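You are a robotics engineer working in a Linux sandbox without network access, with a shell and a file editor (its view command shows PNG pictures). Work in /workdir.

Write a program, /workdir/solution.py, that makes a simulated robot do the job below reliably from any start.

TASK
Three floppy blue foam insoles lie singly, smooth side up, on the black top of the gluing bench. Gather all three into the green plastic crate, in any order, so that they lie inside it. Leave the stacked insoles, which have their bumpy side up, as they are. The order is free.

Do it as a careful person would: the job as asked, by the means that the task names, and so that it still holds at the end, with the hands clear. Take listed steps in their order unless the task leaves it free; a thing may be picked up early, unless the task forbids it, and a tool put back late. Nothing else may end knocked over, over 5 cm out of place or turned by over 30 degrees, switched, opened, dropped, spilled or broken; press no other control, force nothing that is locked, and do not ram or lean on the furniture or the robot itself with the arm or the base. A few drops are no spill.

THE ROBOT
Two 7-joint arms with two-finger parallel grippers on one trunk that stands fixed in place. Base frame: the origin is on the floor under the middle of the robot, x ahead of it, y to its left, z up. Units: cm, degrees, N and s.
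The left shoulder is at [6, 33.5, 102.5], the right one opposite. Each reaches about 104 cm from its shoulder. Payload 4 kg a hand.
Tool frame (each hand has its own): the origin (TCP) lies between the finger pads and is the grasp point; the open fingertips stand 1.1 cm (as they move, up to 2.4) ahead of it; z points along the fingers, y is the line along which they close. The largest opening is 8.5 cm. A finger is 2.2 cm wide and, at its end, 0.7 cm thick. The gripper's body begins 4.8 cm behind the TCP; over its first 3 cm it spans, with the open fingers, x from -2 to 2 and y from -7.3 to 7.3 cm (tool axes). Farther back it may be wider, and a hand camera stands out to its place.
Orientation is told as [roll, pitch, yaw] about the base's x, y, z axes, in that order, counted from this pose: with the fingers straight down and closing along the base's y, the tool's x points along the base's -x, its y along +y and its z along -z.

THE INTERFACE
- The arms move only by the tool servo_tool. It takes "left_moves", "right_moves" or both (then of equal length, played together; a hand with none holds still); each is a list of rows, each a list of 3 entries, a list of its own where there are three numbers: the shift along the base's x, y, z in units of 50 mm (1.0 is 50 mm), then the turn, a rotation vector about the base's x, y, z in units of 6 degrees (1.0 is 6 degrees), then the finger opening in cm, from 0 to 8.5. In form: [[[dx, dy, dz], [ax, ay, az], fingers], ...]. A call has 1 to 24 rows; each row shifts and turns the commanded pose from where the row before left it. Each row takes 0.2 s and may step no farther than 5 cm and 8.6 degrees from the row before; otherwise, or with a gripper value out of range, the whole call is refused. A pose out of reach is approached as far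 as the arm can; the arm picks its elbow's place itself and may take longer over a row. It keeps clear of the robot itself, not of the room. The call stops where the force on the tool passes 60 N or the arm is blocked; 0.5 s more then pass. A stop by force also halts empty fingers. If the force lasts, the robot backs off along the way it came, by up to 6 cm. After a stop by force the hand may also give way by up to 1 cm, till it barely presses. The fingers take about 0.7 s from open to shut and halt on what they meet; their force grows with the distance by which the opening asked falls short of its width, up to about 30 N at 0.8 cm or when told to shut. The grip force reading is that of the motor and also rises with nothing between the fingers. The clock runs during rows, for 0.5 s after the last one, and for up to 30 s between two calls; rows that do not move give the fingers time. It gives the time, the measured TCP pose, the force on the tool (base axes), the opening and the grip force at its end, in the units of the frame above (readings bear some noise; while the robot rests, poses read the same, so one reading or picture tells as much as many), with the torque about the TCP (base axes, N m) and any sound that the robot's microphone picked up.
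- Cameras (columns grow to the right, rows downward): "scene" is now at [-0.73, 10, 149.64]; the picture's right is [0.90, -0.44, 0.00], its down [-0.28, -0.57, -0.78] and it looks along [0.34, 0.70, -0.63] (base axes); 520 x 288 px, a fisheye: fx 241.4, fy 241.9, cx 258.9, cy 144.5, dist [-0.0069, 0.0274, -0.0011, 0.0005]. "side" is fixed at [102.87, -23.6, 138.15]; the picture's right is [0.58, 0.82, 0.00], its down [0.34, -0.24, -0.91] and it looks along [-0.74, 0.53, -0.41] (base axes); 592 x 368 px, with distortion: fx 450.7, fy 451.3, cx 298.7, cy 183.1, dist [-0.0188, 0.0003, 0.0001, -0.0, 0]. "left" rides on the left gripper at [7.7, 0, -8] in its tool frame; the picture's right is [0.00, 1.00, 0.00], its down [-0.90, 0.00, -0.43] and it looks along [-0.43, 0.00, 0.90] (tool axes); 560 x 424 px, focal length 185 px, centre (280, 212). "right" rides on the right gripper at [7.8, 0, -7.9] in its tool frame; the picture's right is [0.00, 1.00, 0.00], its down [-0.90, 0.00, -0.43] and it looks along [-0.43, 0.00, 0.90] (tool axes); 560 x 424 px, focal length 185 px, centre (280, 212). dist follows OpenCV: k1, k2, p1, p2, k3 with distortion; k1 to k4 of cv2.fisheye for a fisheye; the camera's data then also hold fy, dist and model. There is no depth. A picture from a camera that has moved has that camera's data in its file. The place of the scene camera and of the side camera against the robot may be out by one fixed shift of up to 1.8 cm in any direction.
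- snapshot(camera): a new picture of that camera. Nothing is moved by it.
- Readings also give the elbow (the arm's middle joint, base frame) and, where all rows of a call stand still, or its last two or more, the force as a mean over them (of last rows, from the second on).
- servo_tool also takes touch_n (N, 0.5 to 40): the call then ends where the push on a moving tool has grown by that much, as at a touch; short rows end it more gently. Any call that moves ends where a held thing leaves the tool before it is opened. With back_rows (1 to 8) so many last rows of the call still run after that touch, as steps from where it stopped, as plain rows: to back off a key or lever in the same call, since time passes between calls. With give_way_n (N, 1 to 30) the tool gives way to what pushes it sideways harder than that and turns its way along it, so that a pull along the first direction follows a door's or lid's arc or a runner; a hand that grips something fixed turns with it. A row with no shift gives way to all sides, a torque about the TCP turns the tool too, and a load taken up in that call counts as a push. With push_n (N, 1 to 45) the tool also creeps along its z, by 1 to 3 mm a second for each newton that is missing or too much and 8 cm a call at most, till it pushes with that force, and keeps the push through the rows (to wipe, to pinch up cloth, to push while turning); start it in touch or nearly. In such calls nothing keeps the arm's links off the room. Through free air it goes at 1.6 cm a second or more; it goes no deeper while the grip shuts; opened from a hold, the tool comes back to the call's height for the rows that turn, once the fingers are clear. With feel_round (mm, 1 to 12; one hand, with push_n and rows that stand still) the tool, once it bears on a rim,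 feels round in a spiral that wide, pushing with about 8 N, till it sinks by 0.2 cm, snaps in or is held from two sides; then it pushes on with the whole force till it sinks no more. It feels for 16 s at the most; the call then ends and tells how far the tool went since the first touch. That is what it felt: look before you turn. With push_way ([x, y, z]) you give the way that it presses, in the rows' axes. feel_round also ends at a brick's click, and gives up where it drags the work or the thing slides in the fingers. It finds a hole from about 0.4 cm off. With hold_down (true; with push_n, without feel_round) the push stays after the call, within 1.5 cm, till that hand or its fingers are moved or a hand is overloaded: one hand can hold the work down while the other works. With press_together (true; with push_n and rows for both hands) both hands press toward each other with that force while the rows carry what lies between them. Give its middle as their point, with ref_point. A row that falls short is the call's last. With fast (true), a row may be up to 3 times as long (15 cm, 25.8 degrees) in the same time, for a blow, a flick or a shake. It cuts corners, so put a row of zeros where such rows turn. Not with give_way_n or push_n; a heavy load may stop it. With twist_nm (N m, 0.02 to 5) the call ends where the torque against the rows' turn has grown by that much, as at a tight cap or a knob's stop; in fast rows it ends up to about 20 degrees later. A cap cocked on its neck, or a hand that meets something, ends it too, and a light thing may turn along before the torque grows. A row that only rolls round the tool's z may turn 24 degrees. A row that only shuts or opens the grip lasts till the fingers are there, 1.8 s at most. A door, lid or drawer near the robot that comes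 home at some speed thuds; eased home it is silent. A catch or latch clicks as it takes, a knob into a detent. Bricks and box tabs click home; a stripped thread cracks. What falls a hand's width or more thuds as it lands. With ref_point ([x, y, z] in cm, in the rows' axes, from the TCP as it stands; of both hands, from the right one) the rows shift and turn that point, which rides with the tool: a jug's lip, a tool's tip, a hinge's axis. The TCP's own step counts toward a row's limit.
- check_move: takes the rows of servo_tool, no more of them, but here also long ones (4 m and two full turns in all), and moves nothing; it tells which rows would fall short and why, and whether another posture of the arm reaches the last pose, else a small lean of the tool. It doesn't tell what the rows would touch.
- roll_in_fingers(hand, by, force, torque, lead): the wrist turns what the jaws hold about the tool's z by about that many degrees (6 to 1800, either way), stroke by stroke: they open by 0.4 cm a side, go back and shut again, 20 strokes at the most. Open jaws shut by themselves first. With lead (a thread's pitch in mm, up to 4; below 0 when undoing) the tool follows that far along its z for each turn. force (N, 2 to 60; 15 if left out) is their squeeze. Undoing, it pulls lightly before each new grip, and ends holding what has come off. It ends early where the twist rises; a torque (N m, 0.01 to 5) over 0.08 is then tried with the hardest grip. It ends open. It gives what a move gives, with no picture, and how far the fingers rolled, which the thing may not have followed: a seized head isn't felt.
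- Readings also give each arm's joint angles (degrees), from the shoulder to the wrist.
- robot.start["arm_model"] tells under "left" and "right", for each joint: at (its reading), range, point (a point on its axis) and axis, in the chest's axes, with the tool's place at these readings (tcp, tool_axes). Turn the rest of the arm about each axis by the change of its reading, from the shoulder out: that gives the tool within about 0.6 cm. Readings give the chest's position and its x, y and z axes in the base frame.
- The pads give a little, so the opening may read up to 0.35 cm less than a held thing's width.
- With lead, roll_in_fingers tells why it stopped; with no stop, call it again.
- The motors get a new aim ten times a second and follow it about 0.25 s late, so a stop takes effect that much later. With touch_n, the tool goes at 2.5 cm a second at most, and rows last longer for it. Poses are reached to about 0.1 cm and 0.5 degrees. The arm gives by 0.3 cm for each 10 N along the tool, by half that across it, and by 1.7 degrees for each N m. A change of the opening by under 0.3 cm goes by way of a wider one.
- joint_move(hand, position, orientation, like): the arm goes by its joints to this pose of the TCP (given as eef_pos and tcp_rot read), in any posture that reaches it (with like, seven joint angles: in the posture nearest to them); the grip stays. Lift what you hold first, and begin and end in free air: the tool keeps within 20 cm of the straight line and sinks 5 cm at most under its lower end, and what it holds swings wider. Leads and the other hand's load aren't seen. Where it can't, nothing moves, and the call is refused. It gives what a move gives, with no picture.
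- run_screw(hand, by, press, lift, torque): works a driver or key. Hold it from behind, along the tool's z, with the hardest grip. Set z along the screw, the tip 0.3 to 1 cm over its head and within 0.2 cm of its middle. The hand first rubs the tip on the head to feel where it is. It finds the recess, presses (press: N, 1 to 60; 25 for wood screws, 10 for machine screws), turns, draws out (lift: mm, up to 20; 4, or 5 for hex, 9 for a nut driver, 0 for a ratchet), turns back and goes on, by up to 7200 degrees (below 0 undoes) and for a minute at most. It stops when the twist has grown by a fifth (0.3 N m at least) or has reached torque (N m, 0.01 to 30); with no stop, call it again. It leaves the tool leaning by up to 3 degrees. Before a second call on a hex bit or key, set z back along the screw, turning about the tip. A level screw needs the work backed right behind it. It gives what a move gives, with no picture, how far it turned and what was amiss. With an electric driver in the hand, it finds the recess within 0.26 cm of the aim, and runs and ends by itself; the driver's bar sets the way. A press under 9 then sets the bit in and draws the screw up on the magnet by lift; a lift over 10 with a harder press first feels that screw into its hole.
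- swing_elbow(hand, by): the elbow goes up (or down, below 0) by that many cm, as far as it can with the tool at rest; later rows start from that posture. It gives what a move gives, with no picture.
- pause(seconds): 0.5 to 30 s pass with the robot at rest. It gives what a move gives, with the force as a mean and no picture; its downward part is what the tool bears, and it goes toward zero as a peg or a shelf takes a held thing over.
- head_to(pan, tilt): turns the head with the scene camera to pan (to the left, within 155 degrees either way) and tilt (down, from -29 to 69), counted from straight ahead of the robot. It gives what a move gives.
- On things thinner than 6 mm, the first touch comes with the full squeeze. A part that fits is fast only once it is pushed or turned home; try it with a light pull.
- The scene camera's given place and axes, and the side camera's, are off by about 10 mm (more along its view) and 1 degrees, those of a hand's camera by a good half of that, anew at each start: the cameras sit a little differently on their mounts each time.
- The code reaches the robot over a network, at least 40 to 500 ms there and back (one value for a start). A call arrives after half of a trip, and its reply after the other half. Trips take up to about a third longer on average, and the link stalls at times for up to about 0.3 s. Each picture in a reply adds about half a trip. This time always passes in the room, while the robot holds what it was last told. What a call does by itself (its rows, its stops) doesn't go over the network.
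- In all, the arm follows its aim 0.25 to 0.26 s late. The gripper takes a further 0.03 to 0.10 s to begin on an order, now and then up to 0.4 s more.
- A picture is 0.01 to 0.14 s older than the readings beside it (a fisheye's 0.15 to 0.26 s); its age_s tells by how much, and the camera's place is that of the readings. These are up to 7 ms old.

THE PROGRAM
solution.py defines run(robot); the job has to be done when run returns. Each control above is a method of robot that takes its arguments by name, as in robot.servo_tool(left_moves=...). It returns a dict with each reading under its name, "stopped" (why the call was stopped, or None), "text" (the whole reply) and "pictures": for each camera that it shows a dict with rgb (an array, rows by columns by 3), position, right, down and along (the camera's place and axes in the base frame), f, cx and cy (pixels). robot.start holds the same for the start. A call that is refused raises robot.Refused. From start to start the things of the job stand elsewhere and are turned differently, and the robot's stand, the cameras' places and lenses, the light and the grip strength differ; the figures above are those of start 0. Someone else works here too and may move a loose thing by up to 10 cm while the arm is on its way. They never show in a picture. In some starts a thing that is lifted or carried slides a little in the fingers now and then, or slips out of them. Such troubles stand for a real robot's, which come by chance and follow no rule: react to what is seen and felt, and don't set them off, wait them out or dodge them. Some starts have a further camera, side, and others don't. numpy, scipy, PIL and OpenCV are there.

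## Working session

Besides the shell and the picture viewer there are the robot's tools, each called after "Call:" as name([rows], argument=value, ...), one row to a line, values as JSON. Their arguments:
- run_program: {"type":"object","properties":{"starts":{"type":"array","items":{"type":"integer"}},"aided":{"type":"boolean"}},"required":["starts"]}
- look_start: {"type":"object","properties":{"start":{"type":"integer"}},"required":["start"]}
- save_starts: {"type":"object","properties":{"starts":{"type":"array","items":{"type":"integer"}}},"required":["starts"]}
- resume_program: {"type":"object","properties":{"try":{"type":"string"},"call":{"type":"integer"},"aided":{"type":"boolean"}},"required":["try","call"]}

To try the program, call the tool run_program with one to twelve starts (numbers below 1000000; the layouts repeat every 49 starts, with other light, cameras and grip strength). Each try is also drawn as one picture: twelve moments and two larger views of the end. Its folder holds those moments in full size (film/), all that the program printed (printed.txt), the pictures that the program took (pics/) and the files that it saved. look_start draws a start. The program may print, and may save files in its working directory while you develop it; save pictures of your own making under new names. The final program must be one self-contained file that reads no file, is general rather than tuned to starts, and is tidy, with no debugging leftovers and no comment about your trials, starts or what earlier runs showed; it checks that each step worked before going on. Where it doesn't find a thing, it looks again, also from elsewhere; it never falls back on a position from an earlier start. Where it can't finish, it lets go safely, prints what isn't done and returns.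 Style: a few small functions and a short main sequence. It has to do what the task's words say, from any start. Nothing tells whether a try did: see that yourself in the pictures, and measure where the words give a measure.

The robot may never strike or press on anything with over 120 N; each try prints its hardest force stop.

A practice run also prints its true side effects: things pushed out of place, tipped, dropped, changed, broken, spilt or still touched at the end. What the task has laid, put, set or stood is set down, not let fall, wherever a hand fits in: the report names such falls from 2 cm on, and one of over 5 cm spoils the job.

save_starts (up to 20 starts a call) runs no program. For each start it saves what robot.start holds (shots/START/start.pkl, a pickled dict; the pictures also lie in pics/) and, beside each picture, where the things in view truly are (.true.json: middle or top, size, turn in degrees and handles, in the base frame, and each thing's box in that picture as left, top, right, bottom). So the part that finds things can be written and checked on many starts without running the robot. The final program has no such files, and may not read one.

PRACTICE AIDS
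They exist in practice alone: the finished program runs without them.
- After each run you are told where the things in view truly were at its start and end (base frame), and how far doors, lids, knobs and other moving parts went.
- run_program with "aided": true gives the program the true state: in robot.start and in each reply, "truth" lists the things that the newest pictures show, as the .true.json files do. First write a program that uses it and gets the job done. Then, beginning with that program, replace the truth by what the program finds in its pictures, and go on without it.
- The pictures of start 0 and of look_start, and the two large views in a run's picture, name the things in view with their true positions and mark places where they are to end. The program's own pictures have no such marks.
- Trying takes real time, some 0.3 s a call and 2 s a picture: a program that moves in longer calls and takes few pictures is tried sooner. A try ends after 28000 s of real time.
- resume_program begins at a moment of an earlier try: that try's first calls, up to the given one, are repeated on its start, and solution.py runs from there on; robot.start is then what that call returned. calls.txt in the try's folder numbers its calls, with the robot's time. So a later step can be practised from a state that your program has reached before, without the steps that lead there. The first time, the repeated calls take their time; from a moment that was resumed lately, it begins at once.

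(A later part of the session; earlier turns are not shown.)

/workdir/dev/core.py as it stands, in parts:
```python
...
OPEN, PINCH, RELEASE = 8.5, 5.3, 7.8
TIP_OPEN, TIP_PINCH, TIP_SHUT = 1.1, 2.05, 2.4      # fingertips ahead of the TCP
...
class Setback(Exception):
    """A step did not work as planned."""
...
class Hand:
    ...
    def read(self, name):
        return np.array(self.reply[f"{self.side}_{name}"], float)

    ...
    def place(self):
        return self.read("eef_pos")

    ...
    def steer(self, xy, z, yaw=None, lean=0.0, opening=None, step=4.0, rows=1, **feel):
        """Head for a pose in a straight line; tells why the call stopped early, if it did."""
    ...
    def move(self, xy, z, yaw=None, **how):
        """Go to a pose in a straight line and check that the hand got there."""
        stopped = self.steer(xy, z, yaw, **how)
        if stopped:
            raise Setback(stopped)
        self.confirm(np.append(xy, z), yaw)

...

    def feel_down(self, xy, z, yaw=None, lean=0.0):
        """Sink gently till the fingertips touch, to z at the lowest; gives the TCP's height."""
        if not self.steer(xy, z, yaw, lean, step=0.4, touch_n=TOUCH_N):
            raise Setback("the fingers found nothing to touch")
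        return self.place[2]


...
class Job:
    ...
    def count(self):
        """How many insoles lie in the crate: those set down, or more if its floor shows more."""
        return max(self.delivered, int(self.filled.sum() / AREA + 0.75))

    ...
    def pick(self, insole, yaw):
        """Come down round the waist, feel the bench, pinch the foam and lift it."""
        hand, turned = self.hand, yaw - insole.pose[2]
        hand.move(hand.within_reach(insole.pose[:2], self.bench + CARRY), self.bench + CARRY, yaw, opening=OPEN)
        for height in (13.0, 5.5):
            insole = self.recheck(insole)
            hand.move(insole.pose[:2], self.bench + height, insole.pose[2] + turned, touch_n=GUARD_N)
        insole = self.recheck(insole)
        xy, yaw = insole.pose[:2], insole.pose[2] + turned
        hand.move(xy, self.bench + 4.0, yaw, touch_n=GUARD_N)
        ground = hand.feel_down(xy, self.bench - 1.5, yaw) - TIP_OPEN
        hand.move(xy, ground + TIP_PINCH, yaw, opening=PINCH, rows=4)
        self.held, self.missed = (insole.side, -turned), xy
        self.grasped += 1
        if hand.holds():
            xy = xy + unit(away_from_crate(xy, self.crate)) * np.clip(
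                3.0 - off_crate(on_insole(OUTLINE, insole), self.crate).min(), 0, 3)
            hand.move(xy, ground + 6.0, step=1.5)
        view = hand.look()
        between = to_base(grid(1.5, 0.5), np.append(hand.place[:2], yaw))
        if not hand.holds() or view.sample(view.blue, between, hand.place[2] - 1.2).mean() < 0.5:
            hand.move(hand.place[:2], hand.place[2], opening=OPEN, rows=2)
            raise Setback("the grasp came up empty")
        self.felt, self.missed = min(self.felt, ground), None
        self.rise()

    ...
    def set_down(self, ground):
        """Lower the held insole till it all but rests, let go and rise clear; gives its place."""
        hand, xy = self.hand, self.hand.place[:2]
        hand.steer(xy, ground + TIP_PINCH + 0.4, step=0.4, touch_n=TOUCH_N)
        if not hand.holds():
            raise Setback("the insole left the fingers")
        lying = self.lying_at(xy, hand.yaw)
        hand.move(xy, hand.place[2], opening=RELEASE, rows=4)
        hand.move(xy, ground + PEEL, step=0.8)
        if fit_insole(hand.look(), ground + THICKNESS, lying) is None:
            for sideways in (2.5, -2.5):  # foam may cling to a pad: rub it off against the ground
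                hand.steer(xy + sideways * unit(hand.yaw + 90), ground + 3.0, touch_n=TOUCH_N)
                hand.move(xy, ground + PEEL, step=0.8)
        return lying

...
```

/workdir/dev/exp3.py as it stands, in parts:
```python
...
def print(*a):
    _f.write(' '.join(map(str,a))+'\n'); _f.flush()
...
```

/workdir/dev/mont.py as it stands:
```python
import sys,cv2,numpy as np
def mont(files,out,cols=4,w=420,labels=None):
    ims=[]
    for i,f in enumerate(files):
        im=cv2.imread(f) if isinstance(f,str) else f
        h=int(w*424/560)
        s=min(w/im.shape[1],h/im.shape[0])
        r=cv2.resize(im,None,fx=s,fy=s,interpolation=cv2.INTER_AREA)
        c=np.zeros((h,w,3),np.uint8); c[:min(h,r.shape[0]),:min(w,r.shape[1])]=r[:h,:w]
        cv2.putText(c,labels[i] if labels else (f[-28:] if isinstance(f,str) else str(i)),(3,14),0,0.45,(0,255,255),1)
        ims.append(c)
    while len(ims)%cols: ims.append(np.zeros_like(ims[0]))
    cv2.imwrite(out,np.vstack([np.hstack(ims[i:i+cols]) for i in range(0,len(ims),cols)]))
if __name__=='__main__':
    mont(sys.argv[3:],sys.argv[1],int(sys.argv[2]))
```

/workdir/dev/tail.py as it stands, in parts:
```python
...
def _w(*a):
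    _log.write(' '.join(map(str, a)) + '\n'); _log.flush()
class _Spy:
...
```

View /workdir/runs/047_start834562/film.png

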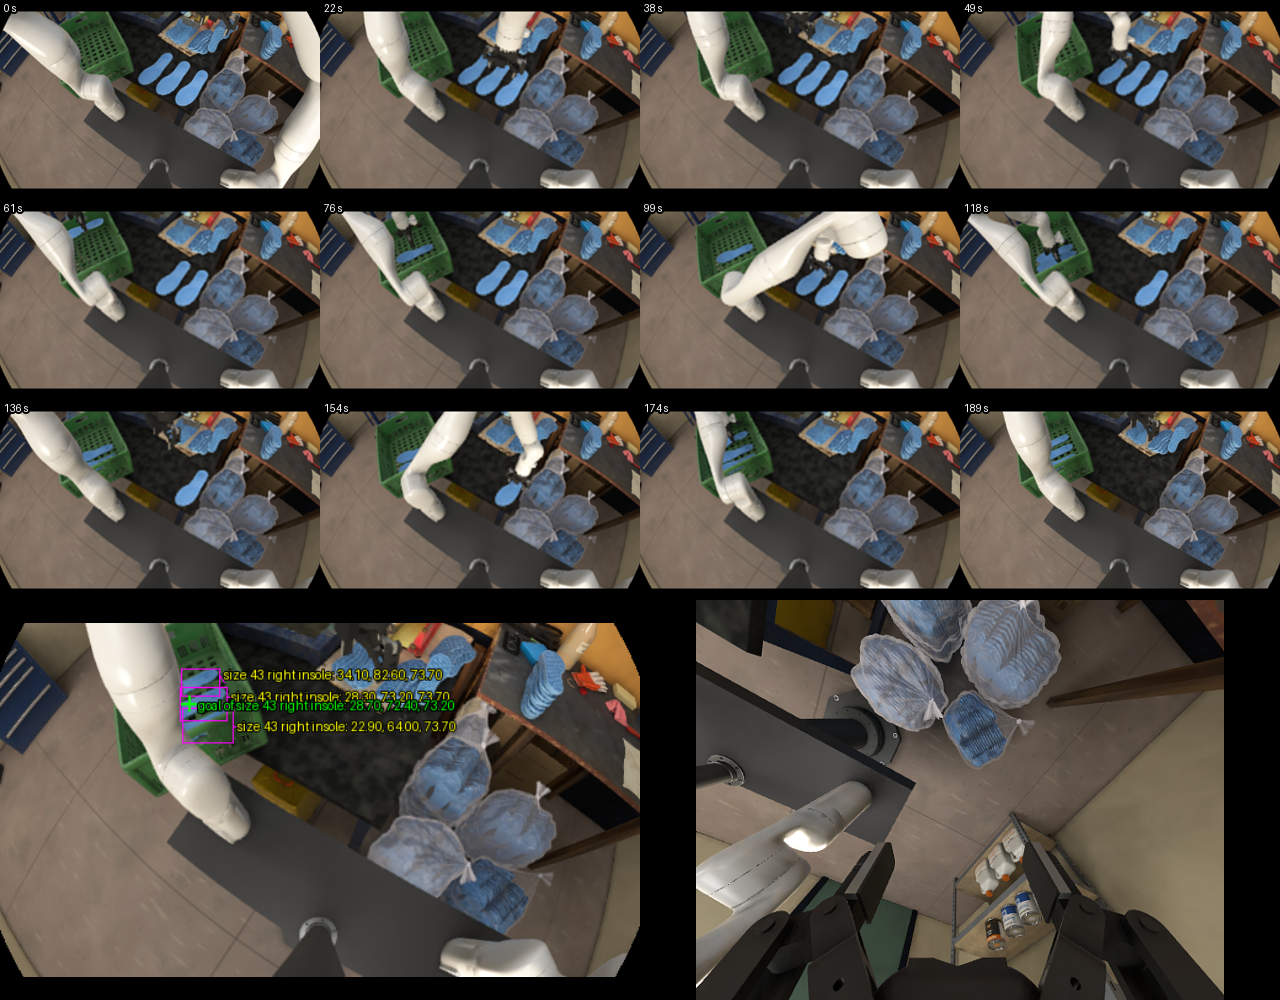

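```bash
cd /workdir && cat runs/047_start834562/printed.txt; paste runs/047_start834562/calls.txt runs/046_start43/calls.txt | column -t; ls runs/047_start834562/pics | grep png | tr '\n' ' '; cat dev/snaps.py; cat dev/tail.py
```

```text
Setback: stopped in row 3 (left hand): the held thing left the tool; the commanded pose is now the measured one
Done: all three insoles lie in the crate.
000_left.png 000_right.png 000_scene.png 000_side.png 004_left.png 007_left.png 009_left.png 012_left.png 013_left.png 015_left.png 018_left.png 021_left.png 023_left.png 030_left.png 033_left.png 042_left.png 045_left.png 046_left.png 049_left.png 051_left.png 054_left.png 056_left.png 064_left.png 072_left.png 075_left.png 076_left.png 081_left.png 083_left.png 086_left.png 088_left.png 094_left.png 098_left.png 105_left.png 109_left.png 110_left.png import sys,glob
sys.path.insert(0,'dev')
from mont import mont
d=sys.argv[1]; f=[x for x in sorted(glob.glob(d+'/pics/*.png')) if '/000_' not in x]
idx=[int(a) for a in sys.argv[2:]]
mont([f[i-1] for i in idx],'dev/m1.png',min(len(idx),3 if len(idx)<=6 else 4),w=500 if len(idx)<=6 else 400,labels=[str(i) for i in idx])


# ---- dev logging
import time as _time, traceback as _tb
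_run = run
_log = None
def _w(*a):
    _log.write(' '.join(map(str, a)) + '\n'); _log.flush()
class _Spy:
    def __init__(s, robot):
        s.r = robot; s.start = robot.start; s.Refused = robot.Refused; s.n = 0; s.pics = 0
    def __getattr__(s, name):
        f = getattr(s.r, name)
        def call(**kw):
            s.n += 1
            try:
                r = f(**kw)
            except s.Refused as e:
                _w(s.n, name, 'REFUSED', e); raise
            st = [x.name for x in _tb.extract_stack()[:-1] if x.name not in ('run', '<module>', 'call', 'step', 'wrapped')][-4:]
            if name == 'snapshot':
                s.pics += 1; _w(s.n, 'snap', s.pics, '/'.join(st))
            else:
                h = 'right' if 'right_moves' in kw or kw.get('hand') == 'right' else 'left'
                _w(s.n, name[:5], h[0], 't%.0f' % r['clock'], r[h + '_eef_pos'], r[h + '_tcp_rot'], 'F', r[h + '_wrist_force'], 'w', r[h + '_grip_width'], 'g', r[h + '_grip_force'], r['stopped'] or '', '/'.join(st))
            return r
        return call
def _trace(cls, name, show):
    f = getattr(cls, name)
    def wrapped(self, *a, **k):
        try:
            r = f(self, *a, **k)
        except Setback as e:
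            _w('  !!', name, e); raise
        _w('  ==', name, show(self, r)); return r
    setattr(cls, name, wrapped)
def _ins(l): return [(np.round(i.pose, 1).tolist(), int(i.side), round(float(i.support), 2)) for i in l]
_trace(Job, 'get_bearings', lambda j, r: (j.level, j.home, j.crate, j.hand.side))
_trace(Job, 'survey', lambda j, r: (j.level, j.home, j.hand.mount))
_trace(Job, 'locate_crate', lambda j, r: j.crate)
_trace(Job, 'find_loose', lambda j, r: (_ins(r), j.filled.sum() / AREA, j.delivered))
_trace(Job, 'recheck', lambda j, r: _ins([r]))
_trace(Job, 'pick', lambda j, r: (j.felt, j.held))
_trace(Job, 'slide', lambda j, r: '')
_trace(Job, 'plan_slide', lambda j, r: r)
_trace(Job, 'deliver', lambda j, r: j.delivered)
def run(robot):
    global _log
    _log = open('log.txt', 'w'); np.set_printoptions(suppress=True, precision=2)
    try:
        _run(_Spy(robot))
    except Exception:
        _w(_tb.format_exc()); raise
_trace(Job, 'lay_flat', lambda j, r: '')
_fl = find_leaning
def find_leaning(*a):
    r = _fl(*a); _w('  == find_leaning', r); return rbash: column: command not found
```

```bash
cd /workdir && paste runs/047_start834562/calls.txt runs/046_start43/calls.txt | sed -n 10,95p; cat dev/core.py dev/tail.py > solution.py
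```

```text
10 32.0 s snapshot	10 28.3 s snapshot
11 35.7 s servo_tool	11 29.4 s servo_tool
12 35.8 s snapshot	12 32.9 s joint_move
13 38.4 s servo_tool	13 33.7 s servo_tool
14 38.5 s snapshot	14 33.8 s snapshot
15 44.3 s servo_tool	15 36.5 s servo_tool
16 44.4 s snapshot	16 36.5 s snapshot
17 48.0 s servo_tool	17 42.5 s servo_tool
18 48.1 s snapshot	18 42.6 s snapshot
19 49.4 s servo_tool	19 46.3 s servo_tool
20 51.8 s servo_tool	20 46.4 s snapshot
21 53.4 s servo_tool	21 47.6 s servo_tool
22 54.7 s servo_tool	22 50.6 s servo_tool
23 54.7 s snapshot	23 52.0 s servo_tool
24 56.4 s servo_tool	24 53.2 s servo_tool
25 59.5 s servo_tool	25 53.3 s snapshot
26 59.6 s snapshot	26 55.3 s servo_tool
27 61.1 s servo_tool	27 58.3 s servo_tool
28 69.3 s servo_tool	28 58.4 s snapshot
29 71.5 s servo_tool	29 59.9 s servo_tool
30 73.3 s servo_tool	30 68.6 s servo_tool
31 76.1 s servo_tool	31 70.8 s servo_tool
32 76.2 s snapshot	32 72.2 s servo_tool
33 78.2 s servo_tool	33 75.0 s servo_tool
34 79.3 s servo_tool	34 75.1 s snapshot
35 79.4 s snapshot	35 76.6 s servo_tool
36 80.1 s snapshot	36 77.8 s servo_tool
37 83.8 s servo_tool	37 77.9 s snapshot
38 84.0 s snapshot	38 78.4 s snapshot
39 87.4 s servo_tool	39 81.9 s servo_tool
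40 87.5 s snapshot	40 82.0 s snapshot
41 94.1 s servo_tool	41 84.3 s servo_tool
42 94.2 s snapshot	42 84.4 s snapshot
43 97.8 s servo_tool	43 90.2 s servo_tool
44 97.9 s snapshot	44 90.3 s snapshot
45 99.2 s servo_tool	45 94.1 s servo_tool
46 101.5 s servo_tool	46 94.2 s snapshot
47 102.7 s servo_tool	47 95.5 s servo_tool
48 104.7 s servo_tool	48 98.5 s servo_tool
49 107.9 s servo_tool	49 99.9 s servo_tool
50 108.0 s snapshot	50 101.1 s servo_tool
51 109.4 s servo_tool	51 101.2 s snapshot
52 118.4 s servo_tool	52 103.2 s servo_tool
53 120.6 s servo_tool	53 106.5 s servo_tool
54 122.4 s servo_tool	54 106.6 s snapshot
55 125.2 s servo_tool	55 108.1 s servo_tool
56 125.3 s snapshot	56 116.8 s servo_tool
57 126.7 s servo_tool	57 119.0 s servo_tool
58 128.0 s servo_tool	58 121.0 s servo_tool
59 128.1 s snapshot	59 123.8 s servo_tool
60 128.7 s snapshot	60 123.9 s snapshot
61 129.8 s servo_tool	61 125.4 s servo_tool
62 136.1 s joint_move	62 126.6 s servo_tool
63 136.9 s servo_tool	63 126.7 s snapshot
64 136.9 s snapshot	64 127.3 s snapshot
65 139.7 s servo_tool	65 130.4 s servo_tool
66 139.7 s snapshot	66 130.5 s snapshot
67 145.6 s servo_tool	67 133.0 s servo_tool
68 145.7 s snapshot	68 133.1 s snapshot
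69 149.3 s servo_tool	69 138.9 s servo_tool
70 149.4 s snapshot	70 139.0 s snapshot
71 151.4 s servo_tool	71 142.7 s servo_tool
72 153.9 s servo_tool	72 142.8 s snapshot
73 155.2 s servo_tool	73 144.1 s servo_tool
74 156.4 s servo_tool	74 147.1 s servo_tool
75 156.5 s snapshot	75 148.7 s servo_tool
76 158.9 s servo_tool	76 150.1 s servo_tool
77 163.7 s servo_tool	77 150.1 s snapshot
78 163.7 s snapshot	78 152.0 s servo_tool
79 165.2 s servo_tool	79 156.9 s servo_tool
80 174.3 s servo_tool	80 157.0 s snapshot
81 176.5 s servo_tool	81 158.4 s servo_tool
82 177.9 s servo_tool	82 167.2 s servo_tool
83 180.7 s servo_tool	83 169.4 s servo_tool
84 180.8 s snapshot	84 170.8 s servo_tool
85 182.8 s servo_tool	85 173.6 s servo_tool
86 184.1 s servo_tool	86 173.7 s snapshot
87 184.2 s snapshot	87 175.7 s servo_tool
88 184.8 s snapshot	88 176.9 s servo_tool
89 188.8 s servo_tool	89 177.0 s snapshot
	90 177.8 s snapshot
	91 182.6 s servo_tool
```

Call:
run_program(starts=[834562], aided=true)

```text
start 834562: the program ran to its end; ended at 194 s after 91 calls; force stops 0; side effects: none; picture: runs/048_start834562/film.png
truly, at the start (base frame, cm): size 43 right insole middle [39.4, 18.0, 72.5]; spare crate top [28.7, 72.4, 73.2], turned -121.0 degrees; size 43 right insole middle [39.4, 30.0, 72.5]; size 43 right insole middle [39.4, 6.0, 72.5]
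truly, at the end (base frame, cm): size 43 right insole middle [22.7, 63.9, 73.7]; spare crate top [28.7, 72.4, 73.2], turned -121.0 degrees; size 43 right insole middle [28.3, 73.2, 73.7]; size 43 right insole middle [34.2, 82.6, 73.7]
truly, parts that move: glue roller turns from 0 (shut) to 360 (open) degrees: 0 at the start, 0 to 0 on the way, 0 at the end; pressure roller turns from 0 (shut) to 360 (open) degrees: 0 at the start, 0 to 0 on the way, 0 at the end; gluer switch turns from -45 (shut) to 45 (open) degrees: -45 at the start, -45 to -45 on the way, -45 at the end; belt switch turns from -45 (shut) to 45 (open) degrees: -45 at the start, -45 to -45 on the way, -45 at the end; belt speed dial turns from -45 (shut) to 45 (open) degrees: -45 at the start, -45 to -45 on the way, -45 at the end; heater switch turns from -45 (shut) to 45 (open) degrees: -45 at the start, -45 to -45 on the way, -45 at the end; temperature dial turns from -45 (shut) to 45 (open) degrees: 0 at the start, 0 to 0 on the way, 0 at the end
Done: all three insoles lie in the crate.
```

```bash
cd /workdir && cat > solution.py <<'E'
from PIL import Image
def run(robot):
    s = robot.start
    print(s["text"][:1500])
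    r = robot.snapshot(camera="left")
    Image.fromarray(r["pictures"]["left"]["rgb"]).save("at_stop.png")
    r = robot.pause(seconds=0.5)
    print(r["left_eef_pos"], r["left_grip_width"], r["left_grip_force"], r["left_wrist_force"])
E
grep -n "pick" runs/048_start834562/log.txt | cut -c1-190
```

```text
17:13 servo l t37 [42.39, 29.29, 98.02] [0.0, -0.2, 176.9] F [-0.6, 1.5, 0.0] w 8.5 g 0.0  take_one/pick/move/steer
18:14 snap 7 take_one/pick/recheck/look
20:15 servo l t43 [42.42, 29.35, 84.85] [0.1, 0.4, 176.9] F [0.6, -0.7, -0.3] w 8.5 g 0.1  take_one/pick/move/steer
21:16 snap 8 take_one/pick/recheck/look
23:17 servo l t47 [42.55, 29.39, 77.59] [0.1, -0.4, 177.0] F [0.8, -1.1, -0.8] w 8.5 g 0.1  take_one/pick/move/steer
24:18 snap 9 take_one/pick/recheck/look
26:19 servo l t49 [42.63, 29.16, 75.93] [-0.2, 0.0, 177.6] F [-0.9, -0.5, 0.0] w 8.5 g 0.1  take_one/pick/move/steer
27:20 servo l t51 [42.63, 29.11, 73.09] [-0.1, 0.0, 177.6] F [0.2, 0.5, 0.9] w 8.5 g 0.0 stopped in row 9 (left hand): the force on the tool changed by as much as was asked; the commanded po
28:21 servo l t52 [42.64, 29.29, 74.02] [0.0, 0.1, 177.3] F [-1.1, -0.6, -0.2] w 5.72 g 13.1  take_one/pick/move/steer
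29:22 servo l t54 [42.57, 29.22, 77.97] [0.0, 0.1, 177.3] F [-0.3, 0.2, -0.3] w 5.63 g 12.8  take_one/pick/move/steer
30:23 snap 10 fetch/take_one/pick/look
31:24 servo l t56 [42.59, 29.21, 98.01] [0.0, 0.1, 177.3] F [0.1, -0.8, -0.5] w 5.63 g 12.2  pick/rise/move/steer
32:  == pick (np.float64(71.99000000000001), (np.float64(1.0), np.float64(-0.0)))
52:39 servo l t88 [42.58, 17.34, 98.07] [-0.2, 0.0, 177.0] F [-0.8, 0.9, -0.3] w 8.53 g 0.1  take_one/pick/move/steer
53:40 snap 16 take_one/pick/recheck/look
55:41 servo l t94 [42.53, 17.25, 84.95] [-0.2, -0.1, 177.0] F [-0.7, -0.6, -0.6] w 8.53 g 0.1  take_one/pick/move/steer
56:42 snap 17 take_one/pick/recheck/look
58:43 servo l t99 [42.52, 17.23, 77.46] [0.3, 0.2, 176.9] F [0.3, 0.7, -0.3] w 8.53 g 0.0  take_one/pick/move/steer
59:44 snap 18 take_one/pick/recheck/look
61:45 servo l t100 [42.62, 17.36, 75.94] [0.2, 0.1, 177.4] F [0.4, -0.7, 0.1] w 8.53 g 0.0  take_one/pick/move/steer
62:46 servo l t103 [42.55, 17.23, 73.09] [0.0, 0.0, 177.4] F [-0.5, -0.6, 2.4] w 8.53 g 0.6 stopped in row 9 (left hand): the force on the tool changed by as much as was asked; the commanded
63:47 servo l t104 [42.67, 17.24, 74.02] [0.0, 0.1, 177.1] F [0.7, -1.3, 1.3] w 5.71 g 12.1  take_one/pick/move/steer
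64:48 servo l t106 [42.5, 17.28, 77.94] [0.0, 0.0, 177.0] F [0.4, 0.0, 0.4] w 5.67 g 12.2  take_one/pick/move/steer
65:49 snap 19 fetch/take_one/pick/look
66:50 servo l t108 [42.57, 17.26, 98.04] [0.0, -0.3, 177.0] F [-0.7, -0.7, -0.8] w 5.67 g 11.4  pick/rise/move/steer
67:  == pick (np.float64(71.99000000000001), (np.float64(1.0), np.float64(-0.0)))
89:67 servo l t144 [42.57, 5.25, 98.05] [0.2, -0.2, 176.9] F [0.3, 1.0, 0.2] w 8.29 g 0.1  take_one/pick/move/steer
90:68 snap 25 take_one/pick/recheck/look
92:69 servo l t150 [42.53, 5.31, 84.96] [-0.1, 0.2, 176.9] F [-0.3, 0.5, 0.0] w 8.29 g 0.1  take_one/pick/move/steer
93:70 snap 26 take_one/pick/recheck/look
95:71 servo l t154 [42.56, 5.17, 77.51] [-0.1, 0.1, 176.9] F [0.8, -0.2, 0.0] w 8.29 g 0.0  take_one/pick/move/steer
96:72 snap 27 take_one/pick/recheck/look
98:73 servo l t155 [42.59, 5.3, 75.96] [0.0, -0.2, 177.2] F [0.1, -0.6, 0.1] w 8.29 g 0.0  take_one/pick/move/steer
99:74 servo l t158 [42.61, 5.29, 73.17] [0.0, -0.1, 177.2] F [-0.5, 0.8, 1.7] w 8.33 g 0.3 stopped in row 9 (left hand): the force on the tool changed by as much as was asked; the commanded 
100:75 servo l t159 [42.58, 5.26, 74.06] [0.0, 0.1, 177.0] F [0.3, -0.3, 0.3] w 5.69 g 11.2  take_one/pick/move/steer
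101:76 servo l t161 [42.58, 5.25, 78.23] [0.0, 0.1, 177.0] F [0.3, -0.3, -0.3] w 5.69 g 12.0  take_one/pick/move/steer
102:77 snap 28 fetch/take_one/pick/look
103:78 servo l t163 [42.54, 5.2, 97.83] [0.0, 0.1, 177.0] F [-0.7, 0.1, 0.0] w 5.69 g 11.9  pick/rise/move/steer
104:  == pick (np.float64(71.99000000000001), (np.float64(1.0), np.float64(-0.0)))
```

Call:
resume_program(try="047_start834562", call=47, aided=true)

```text
start 834562: the program ran to its end; ended at 104 s after 2 calls; force stops 0; side effects: insole is still touched; picture: runs/049_start834562/film.png
truly, at the start (base frame, cm): size 43 right insole middle [39.4, 18.0, 72.5]; spare crate top [28.7, 72.4, 73.2], turned -121.0 degrees; size 43 right insole middle [39.4, 30.0, 72.5]; size 43 right insole middle [39.4, 6.0, 72.5]
truly, at the end (base frame, cm): size 43 right insole middle [39.3, 18.1, 72.5]; spare crate top [28.7, 72.4, 73.2], turned -121.0 degrees; size 43 right insole middle [28.3, 73.2, 73.7]; size 43 right insole middle [39.4, 6.0, 72.5]; size 41 left insole middle [75.0, 15.6, 75.0]; size 41 left insole middle [75.2, 17.6, 75.2]; size 41 left insole middle [75.7, 13.5, 74.4]; size 41 right insole middle [75.5, 27.1, 75.6]; size 41 right insole middle [75.1, 28.7, 75.4]; size 41 left insole middle [77.3, 11.0, 73.6]; size 41 right insole middle [75.8, 30.3, 75.3]; size 41 right insole middle [76.7, 32.0, 75.1]; size 41 right insole middle [77.5, 33.7, 74.7]
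truly, parts that move: glue roller turns from 0 (shut) to 360 (open) degrees: 0 at the start, 0 to 0 on the way, 0 at the end; pressure roller turns from 0 (shut) to 360 (open) degrees: 0 at the start, 0 to 0 on the way, 0 at the end; belt switch turns from -45 (shut) to 45 (open) degrees: -45 at the start, -45 to -45 on the way, -45 at the end
clock: 102.7
left_eef_pos: [42.58, 17.38, 73.81]
left_tcp_rot: [0.0, 0.1, 177.5]
left_wrist_force: [-1.6, -0.2, 3.4]
left_wrist_torque: [0.01, 0.06, -0.02]
left_grip_width: 6.33
left_grip_force: 5.5
left_joint angles: [-125.0, -54.2, -126.4, 115.2, -63.6, 46.8, 40.0]
left_elbow: [24.65, 4.01, 126.73]
right_eef_pos: [33.39, -52.27, 114.41]
right_tcp_rot: [0.0, 0.2, -148.1]
right_wrist_force: [-1.1, -0.3, -0.1]
right_wrist_torque: [0.02, 0.03, -0.01]
right_grip_width: 8.5
right_grip_force: 0.1
right_joint angles: [-31.4, 2.7, 4.4, 85.8, -0.4, 91.5, 67.7]
right_elbow: [7.49, -34.64, 144.66]
left joints allow a turn about the tool's z of: [180.0, -220.0]
chest position: [-0.02, -0.0, 102.46]
chest axes: [[1.0, 0.0, 0.0001], [0.0, 1.0, 0.0], [-0.0001, 0.0, 1.0]]
head pan, tilt: [32.4, 68.8]
stopped in row 3 (left hand): the held thing left the tool; the commanded pose is now the measured one
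[42.58, 17.38, 73.81] 6.33 5.5 [-1.3, -0.5, 3.1]
```

```bash
cd /workdir && cp dev/core.py solution.py; ls runs/049_start834562; python3 -c "
import sys; sys.path.insert(0,'dev')
from mont import mont
mont(['runs/049_start834562/at_stop.png','runs/047_start834562/pics/054_left.png','runs/047_start834562/pics/056_left.png','runs/047_start834562/pics/064_left.png'],'dev/m1.png',2,w=560,labels=['at stop','054','056','064'])"
```

```text
at_stop.png
calls.txt
film
film.png
pics
printed.txt
solution.py
```

View /workdir/dev/m1.png

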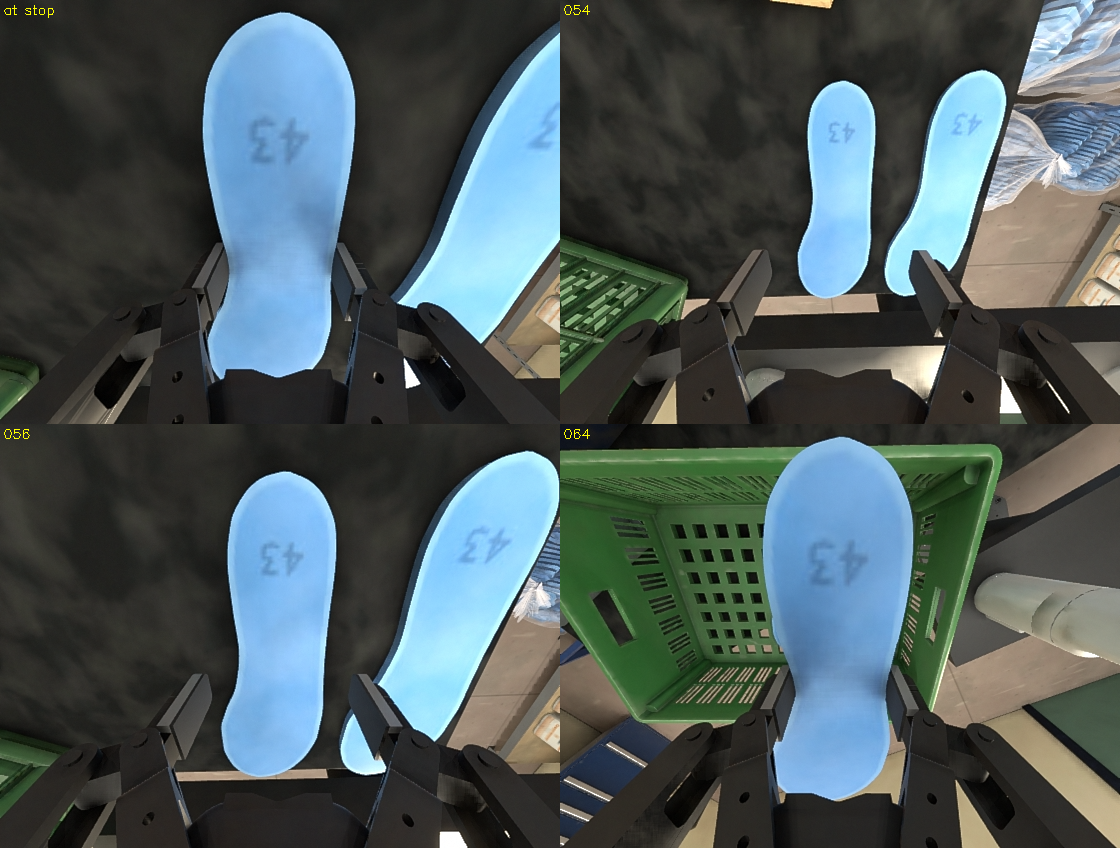

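```bash
cd /workdir && cp dev/core.py dev/core_v3.py && python3 - <<'E'
p='dev/core.py'
s=open(p).read()
def rep(old,new):
    global s
    assert s.count(old)==1,(s.count(old),old)
    s=s.replace(old,new)
rep('''    def feel_down(self, xy, z, yaw=None, lean=0.0):
''','''    def grip(self, opening, xy, z, yaw=None):
        """Ease the jaws to an opening during a small move, and finish both if the call stops early."""
        if self.steer(xy, z, yaw, opening=opening, rows=4):
            self.move(xy, z, yaw, rows=2)

    def feel_down(self, xy, z, yaw=None, lean=0.0):
''')
rep('''        hand.move(xy, ground + TIP_PINCH, yaw, opening=PINCH, rows=4)
        self.held, self.missed = (insole.side, -turned), xy
        self.grasped += 1
''','''        self.felt, self.held, self.missed = min(self.felt, ground), (insole.side, -turned), xy
        self.grasped += 1
        hand.grip(PINCH, xy, ground + TIP_PINCH, yaw)
''')
rep('''            hand.move(hand.place[:2], hand.place[2], opening=OPEN, rows=2)
            raise Setback("the grasp came up empty")
        self.felt, self.missed = min(self.felt, ground), None
''','''            hand.grip(OPEN, hand.place[:2], hand.place[2])
            raise Setback("the grasp came up empty")
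        self.missed = None
''')
rep('''        hand.move(xy, hand.place[2], opening=RELEASE, rows=4)
''','''        hand.grip(RELEASE, xy, hand.place[2])
''')
open(p,'w').write(s)
E
diff dev/core_v3.py dev/core.py; for s in 609154 998877; do echo == $s; awk '{printf "%s:%s:%s ", $1,$2,substr($4,1,2)}' runs/047_start$s/calls.txt; echo; done; cat dev/chk.sh; ls dev
```

```text
459a460,464
>     def grip(self, opening, xy, z, yaw=None):
>         """Ease the jaws to an opening during a small move, and finish both if the call stops early."""
>         if self.steer(xy, z, yaw, opening=opening, rows=4):
>             self.move(xy, z, yaw, rows=2)
> 
665,666c670
<         hand.move(xy, ground + TIP_PINCH, yaw, opening=PINCH, rows=4)
<         self.held, self.missed = (insole.side, -turned), xy
---
>         self.felt, self.held, self.missed = min(self.felt, ground), (insole.side, -turned), xy
667a672
>         hand.grip(PINCH, xy, ground + TIP_PINCH, yaw)
675c680
<             hand.move(hand.place[:2], hand.place[2], opening=OPEN, rows=2)
---
>             hand.grip(OPEN, hand.place[:2], hand.place[2])
677c682
<         self.felt, self.missed = min(self.felt, ground), None
---
>         self.missed = None
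790c795
<         hand.move(xy, hand.place[2], opening=RELEASE, rows=4)
---
>         hand.grip(RELEASE, xy, hand.place[2])
== 609154
1:14.6:jo 2:18.0:se 3:18.3:sn 4:23.6:se 5:24.0:sn 6:26.8:se 7:34.4:jo 8:35.4:se 9:35.7:sn 10:41.0:se 11:41.3:sn 12:41.8:sn 13:45.6:se 14:45.9:sn 15:49.8:se 16:50.1:sn 17:57.0:se 18:57.4:sn 19:61.4:se 20:61.7:sn 21:63.3:se 22:65.7:se 23:67.3:se 24:69.3:se 25:69.6:sn 26:72.4:se 27:76.2:se 28:76.5:sn 29:78.4:se 30:87.5:se 31:90.0:se 32:91.6:se 33:94.7:se 34:95.0:sn 35:97.5:se 36:99.0:se 37:99.3:sn 38:100.3:sn 39:104.5:se 40:104.8:sn 41:108.4:se 42:108.7:sn 43:114.9:se 44:115.2:sn 45:119.2:se 46:119.5:sn 47:121.2:se 48:123.7:se 49:125.3:se 50:127.5:se 51:127.8:sn 52:129.8:se 53:133.8:se 54:134.1:sn 55:135.9:se 56:144.2:se 57:146.7:se 58:148.3:se 59:151.3:se 60:151.7:sn 61:156.1:se 62:159.1:se 63:163.5:se 64:166.5:se 65:168.1:se 66:169.5:se 67:169.8:sn 68:170.9:sn 69:175.1:se 70:175.5:sn 71:179.2:se 72:179.5:sn 73:186.6:se 74:186.9:sn 75:190.9:se 76:191.2:sn 77:192.8:se 78:195.2:se 79:196.8:se 80:198.2:se 81:198.5:sn 82:200.5:se 83:204.7:se 84:205.0:sn 85:206.9:se 86:215.4:se 87:217.8:se 88:219.4:se 89:222.5:se 90:222.8:sn 91:224.7:se 92:226.1:se 93:226.4:sn 94:227.4:sn 95:231.8:se 
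== 998877
1:14.7:jo 2:18.2:se 3:18.4:sn 4:23.7:se 5:23.9:sn 6:28.1:se 7:28.3:sn 8:33.7:se 9:33.9:sn 10:34.3:sn 11:38.4:se 12:38.6:sn 13:42.4:se 14:42.6:sn 15:48.7:se 16:49.0:sn 17:53.5:se 18:53.7:sn 19:55.2:se 20:57.9:se 21:59.4:se 22:60.8:se 23:61.0:sn 24:63.3:se 25:68.8:se 26:70.1:se 27:70.3:sn 28:72.2:se 29:80.8:se 30:83.1:se 31:84.7:se 32:87.6:se 33:87.8:sn 34:89.5:se 35:91.6:se 36:91.9:sn 37:92.8:sn 38:98.8:se 39:101.1:se 40:101.3:sn 41:103.8:se 42:104.0:sn 43:110.1:se 44:110.3:sn 45:114.2:se 46:114.5:sn 47:116.0:se 48:118.7:se 49:120.2:se 50:122.3:se 51:122.5:sn 52:124.6:se 53:130.1:se 54:131.7:se 55:131.9:sn 56:133.5:se 57:142.1:se 58:144.4:se 59:145.9:se 60:148.8:se 61:149.1:sn 62:150.8:se 63:152.1:se 64:152.3:sn 65:153.3:sn 66:159.1:se 67:160.8:se 68:161.1:sn 69:164.6:se 70:164.8:sn 71:171.0:se 72:171.2:sn 73:175.1:se 74:175.3:sn 75:176.8:se 76:179.4:se 77:181.7:se 78:183.0:se 79:183.2:sn 80:186.1:se 81:191.6:se 82:194.0:se 83:194.2:sn 84:196.0:se 85:204.9:se 86:207.0:se 87:208.6:se 88:211.7:se 89:211.9:sn 90:214.2:se 91:215.5:se 92:215.7:sn 93:216.6:sn 94:222.5:se 95:224.8:se 
for d in runs/$1_*; do echo "$d calls $(wc -l < $d/calls.txt) snaps $(grep -c ' snap ' $d/log.txt) rub $(grep -c 'set_down/steer' $d/log.txt) heldlooks $(grep -c 'deliver/locate_crate/look_over/look' $d/log.txt) slides $(grep -c plan_slide $d/log.txt) $(tr '\n' ' ' < $d/printed.txt | cut -c1-300)"; done
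base.py
chk.sh
core.py
core_t.py
core_v1.py
core_v2.py
core_v3.py
cyc.py
cycsum.py
exp1.py
exp2.py
exp3.py
exp4.py
exp5.py
m1.png
m2.png
mont.py
o.png
outline.py
outs.pkl
rect.py
showcrate.py
slip.py
slip2.py
slip3.py
snaps.py
stick.py
summary.py
tail.py
test_cal.py
test_lean.py
test_off.py
test_start.py
vision.py
```

```bash
cd /workdir && cat > dev/cut.py <<'E'


# ---- dev: cut the first pinch and the first release short, as a stop would
_spy_get = _Spy.__getattr__
_cuts = {PINCH: 3, RELEASE: 1}
def _cut_get(s, name):
    f = _spy_get(s, name)
    if name != 'servo_tool':
        return f
    def wrapped(**kw):
        key = 'left_moves' if 'left_moves' in kw else 'right_moves'
        rows = kw[key]
        if len(rows) == 4 and rows[0][2] != rows[-1][2] and rows[-1][2] in _cuts:
            kw[key] = rows[:_cuts.pop(rows[-1][2])]
            r = dict(f(**kw)); r['stopped'] = 'cut short on purpose'; _w('  ## cut'); return r
        return f(**kw)
    return wrapped
_Spy.__getattr__ = _cut_get
E
cat dev/core.py dev/tail.py dev/cut.py > solution.py
python3 - <<'E'
import glob
c=[l.split() for l in open('runs/047_start609154/calls.txt')]
sn=[int(x[0]) for x in c if x[-1]=='snapshot']
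print([(i+1,n) for i,n in enumerate(sn)])
E
python3 dev/snaps.py runs/047_start609154 12 21 22
```

```text
[(1, 3), (2, 5), (3, 9), (4, 11), (5, 12), (6, 14), (7, 16), (8, 18), (9, 20), (10, 25), (11, 28), (12, 34), (13, 37), (14, 38), (15, 40), (16, 42), (17, 44), (18, 46), (19, 51), (20, 54), (21, 60), (22, 67), (23, 68), (24, 70), (25, 72), (26, 74), (27, 76), (28, 81), (29, 84), (30, 90), (31, 93), (32, 94)]
```

View /workdir/dev/m1.png

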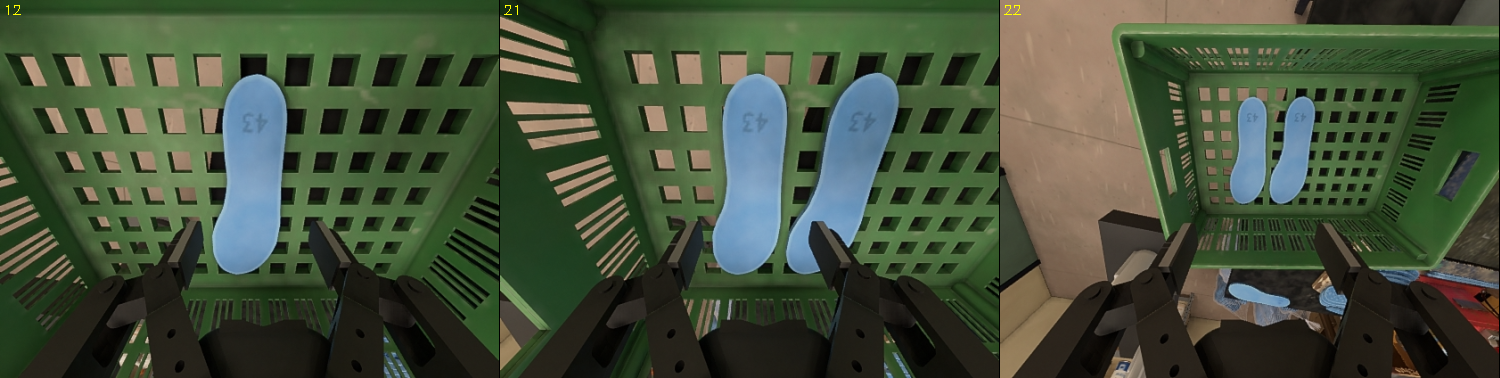

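Call:
run_program(starts=[43,33], aided=true)

```text
start 43: the program ran to its end; ended at 188 s after 91 calls; force stops 0; side effects: none; picture: runs/050_start43/film.png
truly, at the start (base frame, cm): size 43 right insole middle [39.4, 18.0, 72.5]; spare crate top [28.7, 72.4, 73.2], turned -121.0 degrees; size 43 right insole middle [39.4, 30.0, 72.5]; size 43 right insole middle [39.4, 6.0, 72.5]; spare crate middle [28.7, 72.4, 82.0], turned -121.0 degrees
truly, at the end (base frame, cm): size 43 right insole middle [22.8, 63.8, 73.7]; spare crate top [28.7, 72.4, 73.2], turned -121.0 degrees; size 43 right insole middle [28.5, 73.3, 73.7]; size 43 right insole middle [34.2, 82.5, 73.7]
truly, parts that move: glue roller turns from 0 (shut) to 360 (open) degrees: 0 at the start, 0 to 0 on the way, 0 at the end; pressure roller turns from 0 (shut) to 360 (open) degrees: 0 at the start, 0 to 0 on the way, 0 at the end; gluer switch turns from -45 (shut) to 45 (open) degrees: -45 at the start, -45 to -45 on the way, -45 at the end; belt switch turns from -45 (shut) to 45 (open) degrees: -45 at the start, -45 to -45 on the way, -45 at the end; belt speed dial turns from -45 (shut) to 45 (open) degrees: -45 at the start, -45 to -45 on the way, -45 at the end; heater switch turns from -45 (shut) to 45 (open) degrees: -45 at the start, -45 to -45 on the way, -45 at the end; temperature dial turns from -45 (shut) to 45 (open) degrees: 0 at the start, 0 to 0 on the way, 0 at the end
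Done: all three insoles lie in the crate.

start 33: the program ran to its end; ended at 191 s after 93 calls; force stops 0; side effects: none; picture: runs/050_start33/film.png
truly, at the start (base frame, cm): size 43 right insole middle [39.4, 23.0, 72.5]; spare crate top [30.9, 78.8, 73.2], turned 92.0 degrees; size 43 right insole middle [39.4, 35.0, 72.5]; size 43 right insole middle [39.4, 11.0, 72.5]
truly, at the end (base frame, cm): size 43 right insole middle [30.7, 68.3, 73.7]; spare crate top [30.9, 78.8, 73.2], turned 92.0 degrees; size 43 right insole middle [30.3, 79.0, 73.7]; size 43 right insole middle [29.9, 90.3, 73.7]
truly, parts that move: glue roller turns from 0 (shut) to 360 (open) degrees: 0 at the start, 0 to 0 on the way, 0 at the end; pressure roller turns from 0 (shut) to 360 (open) degrees: 0 at the start, 0 to 0 on the way, 0 at the end; gluer switch turns from -45 (shut) to 45 (open) degrees: -45 at the start, -45 to -45 on the way, -45 at the end
Done: all three insoles lie in the crate.
```

```bash
cd /workdir && for s in 43 33; do grep -B1 -A2 '## cut' runs/050_start$s/log.txt | cut -c1-170; done; cp dev/core.py solution.py; md5sum solution.py
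```

```text
21 servo l t53 [42.58, 29.26, 73.81] [0.0, 0.1, 176.8] F [-0.6, -1.2, 1.5] w 6.33 g 5.6  take_one/pick/grip/steer
  ## cut
22 servo l t54 [42.54, 29.25, 73.97] [0.0, 0.1, 176.9] F [1.1, -0.9, -0.2] w 5.71 g 12.1  pick/grip/move/steer
23 servo l t55 [42.62, 29.3, 78.04] [0.0, 0.1, 176.9] F [-0.2, -0.9, -0.4] w 5.71 g 12.1  take_one/pick/move/steer
--
31 servo l t74 [30.91, 71.14, 75.6] [0.0, 0.0, 148.4] F [-0.6, 0.3, -0.4] w 6.14 g 6.9  deliver/set_down/grip/steer
  ## cut
32 servo l t75 [30.84, 71.19, 75.59] [0.0, 0.0, 148.4] F [-0.2, -0.2, 0.2] w 7.8 g 0.1  set_down/grip/move/steer
33 servo l t78 [30.9, 71.08, 84.2] [0.0, 0.0, 148.4] F [0.4, 0.6, -0.5] w 7.8 g 0.1  deliver/set_down/move/steer
23 servo l t52 [42.7, 34.15, 73.84] [0.0, 0.1, 177.0] F [-0.4, -1.1, 1.9] w 6.23 g 6.4  take_one/pick/grip/steer
  ## cut
24 servo l t53 [42.58, 34.2, 73.99] [0.0, 0.1, 177.0] F [0.4, 0.8, 0.5] w 5.53 g 14.1  pick/grip/move/steer
25 servo l t54 [42.6, 34.18, 78.02] [0.0, 0.2, 177.0] F [-0.4, 0.6, -0.9] w 5.53 g 13.1  take_one/pick/move/steer
--
33 servo l t74 [33.68, 78.62, 75.6] [-0.4, 0.2, -177.7] F [0.5, 0.6, -0.7] w 6.13 g 7.1  deliver/set_down/grip/steer
  ## cut
34 servo l t75 [33.6, 78.56, 75.61] [0.0, -0.2, -177.7] F [-0.6, 0.2, 0.8] w 7.79 g 0.0  set_down/grip/move/steer
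35 servo l t78 [33.59, 78.46, 84.07] [0.3, 0.2, -177.7] F [-0.4, 0.0, -0.3] w 7.79 g 0.2  deliver/set_down/move/steer
7d33b3d978e6fb8619dd24ff31fa2bc2  solution.py
```

```bash
cd /workdir && cat > dev/cut2.py <<'E'


# ---- dev: cut random calls short, as a stop would
_spy_get = _Spy.__getattr__
_rng = None
def _cut_get(s, name):
    f = _spy_get(s, name)
    if name != 'servo_tool':
        return f
    def wrapped(**kw):
        global _rng
        if _rng is None:
            _rng = np.random.default_rng(int(abs(sum(s.start['left_eef_pos'])) * 100))
        key = 'left_moves' if 'left_moves' in kw else 'right_moves'
        rows = kw[key]
        if len(rows) > 1 and _rng.random() < 0.07:
            kw[key] = rows[:_rng.integers(1, len(rows))]
            r = dict(f(**kw)); r['stopped'] = 'cut'; _w('  ## cut', len(kw[key]), 'of', len(rows)); return r
        return f(**kw)
    return wrapped
_Spy.__getattr__ = _cut_get
E
cat dev/core.py dev/tail.py dev/cut2.py > solution.py
```

```text
(no output)
```

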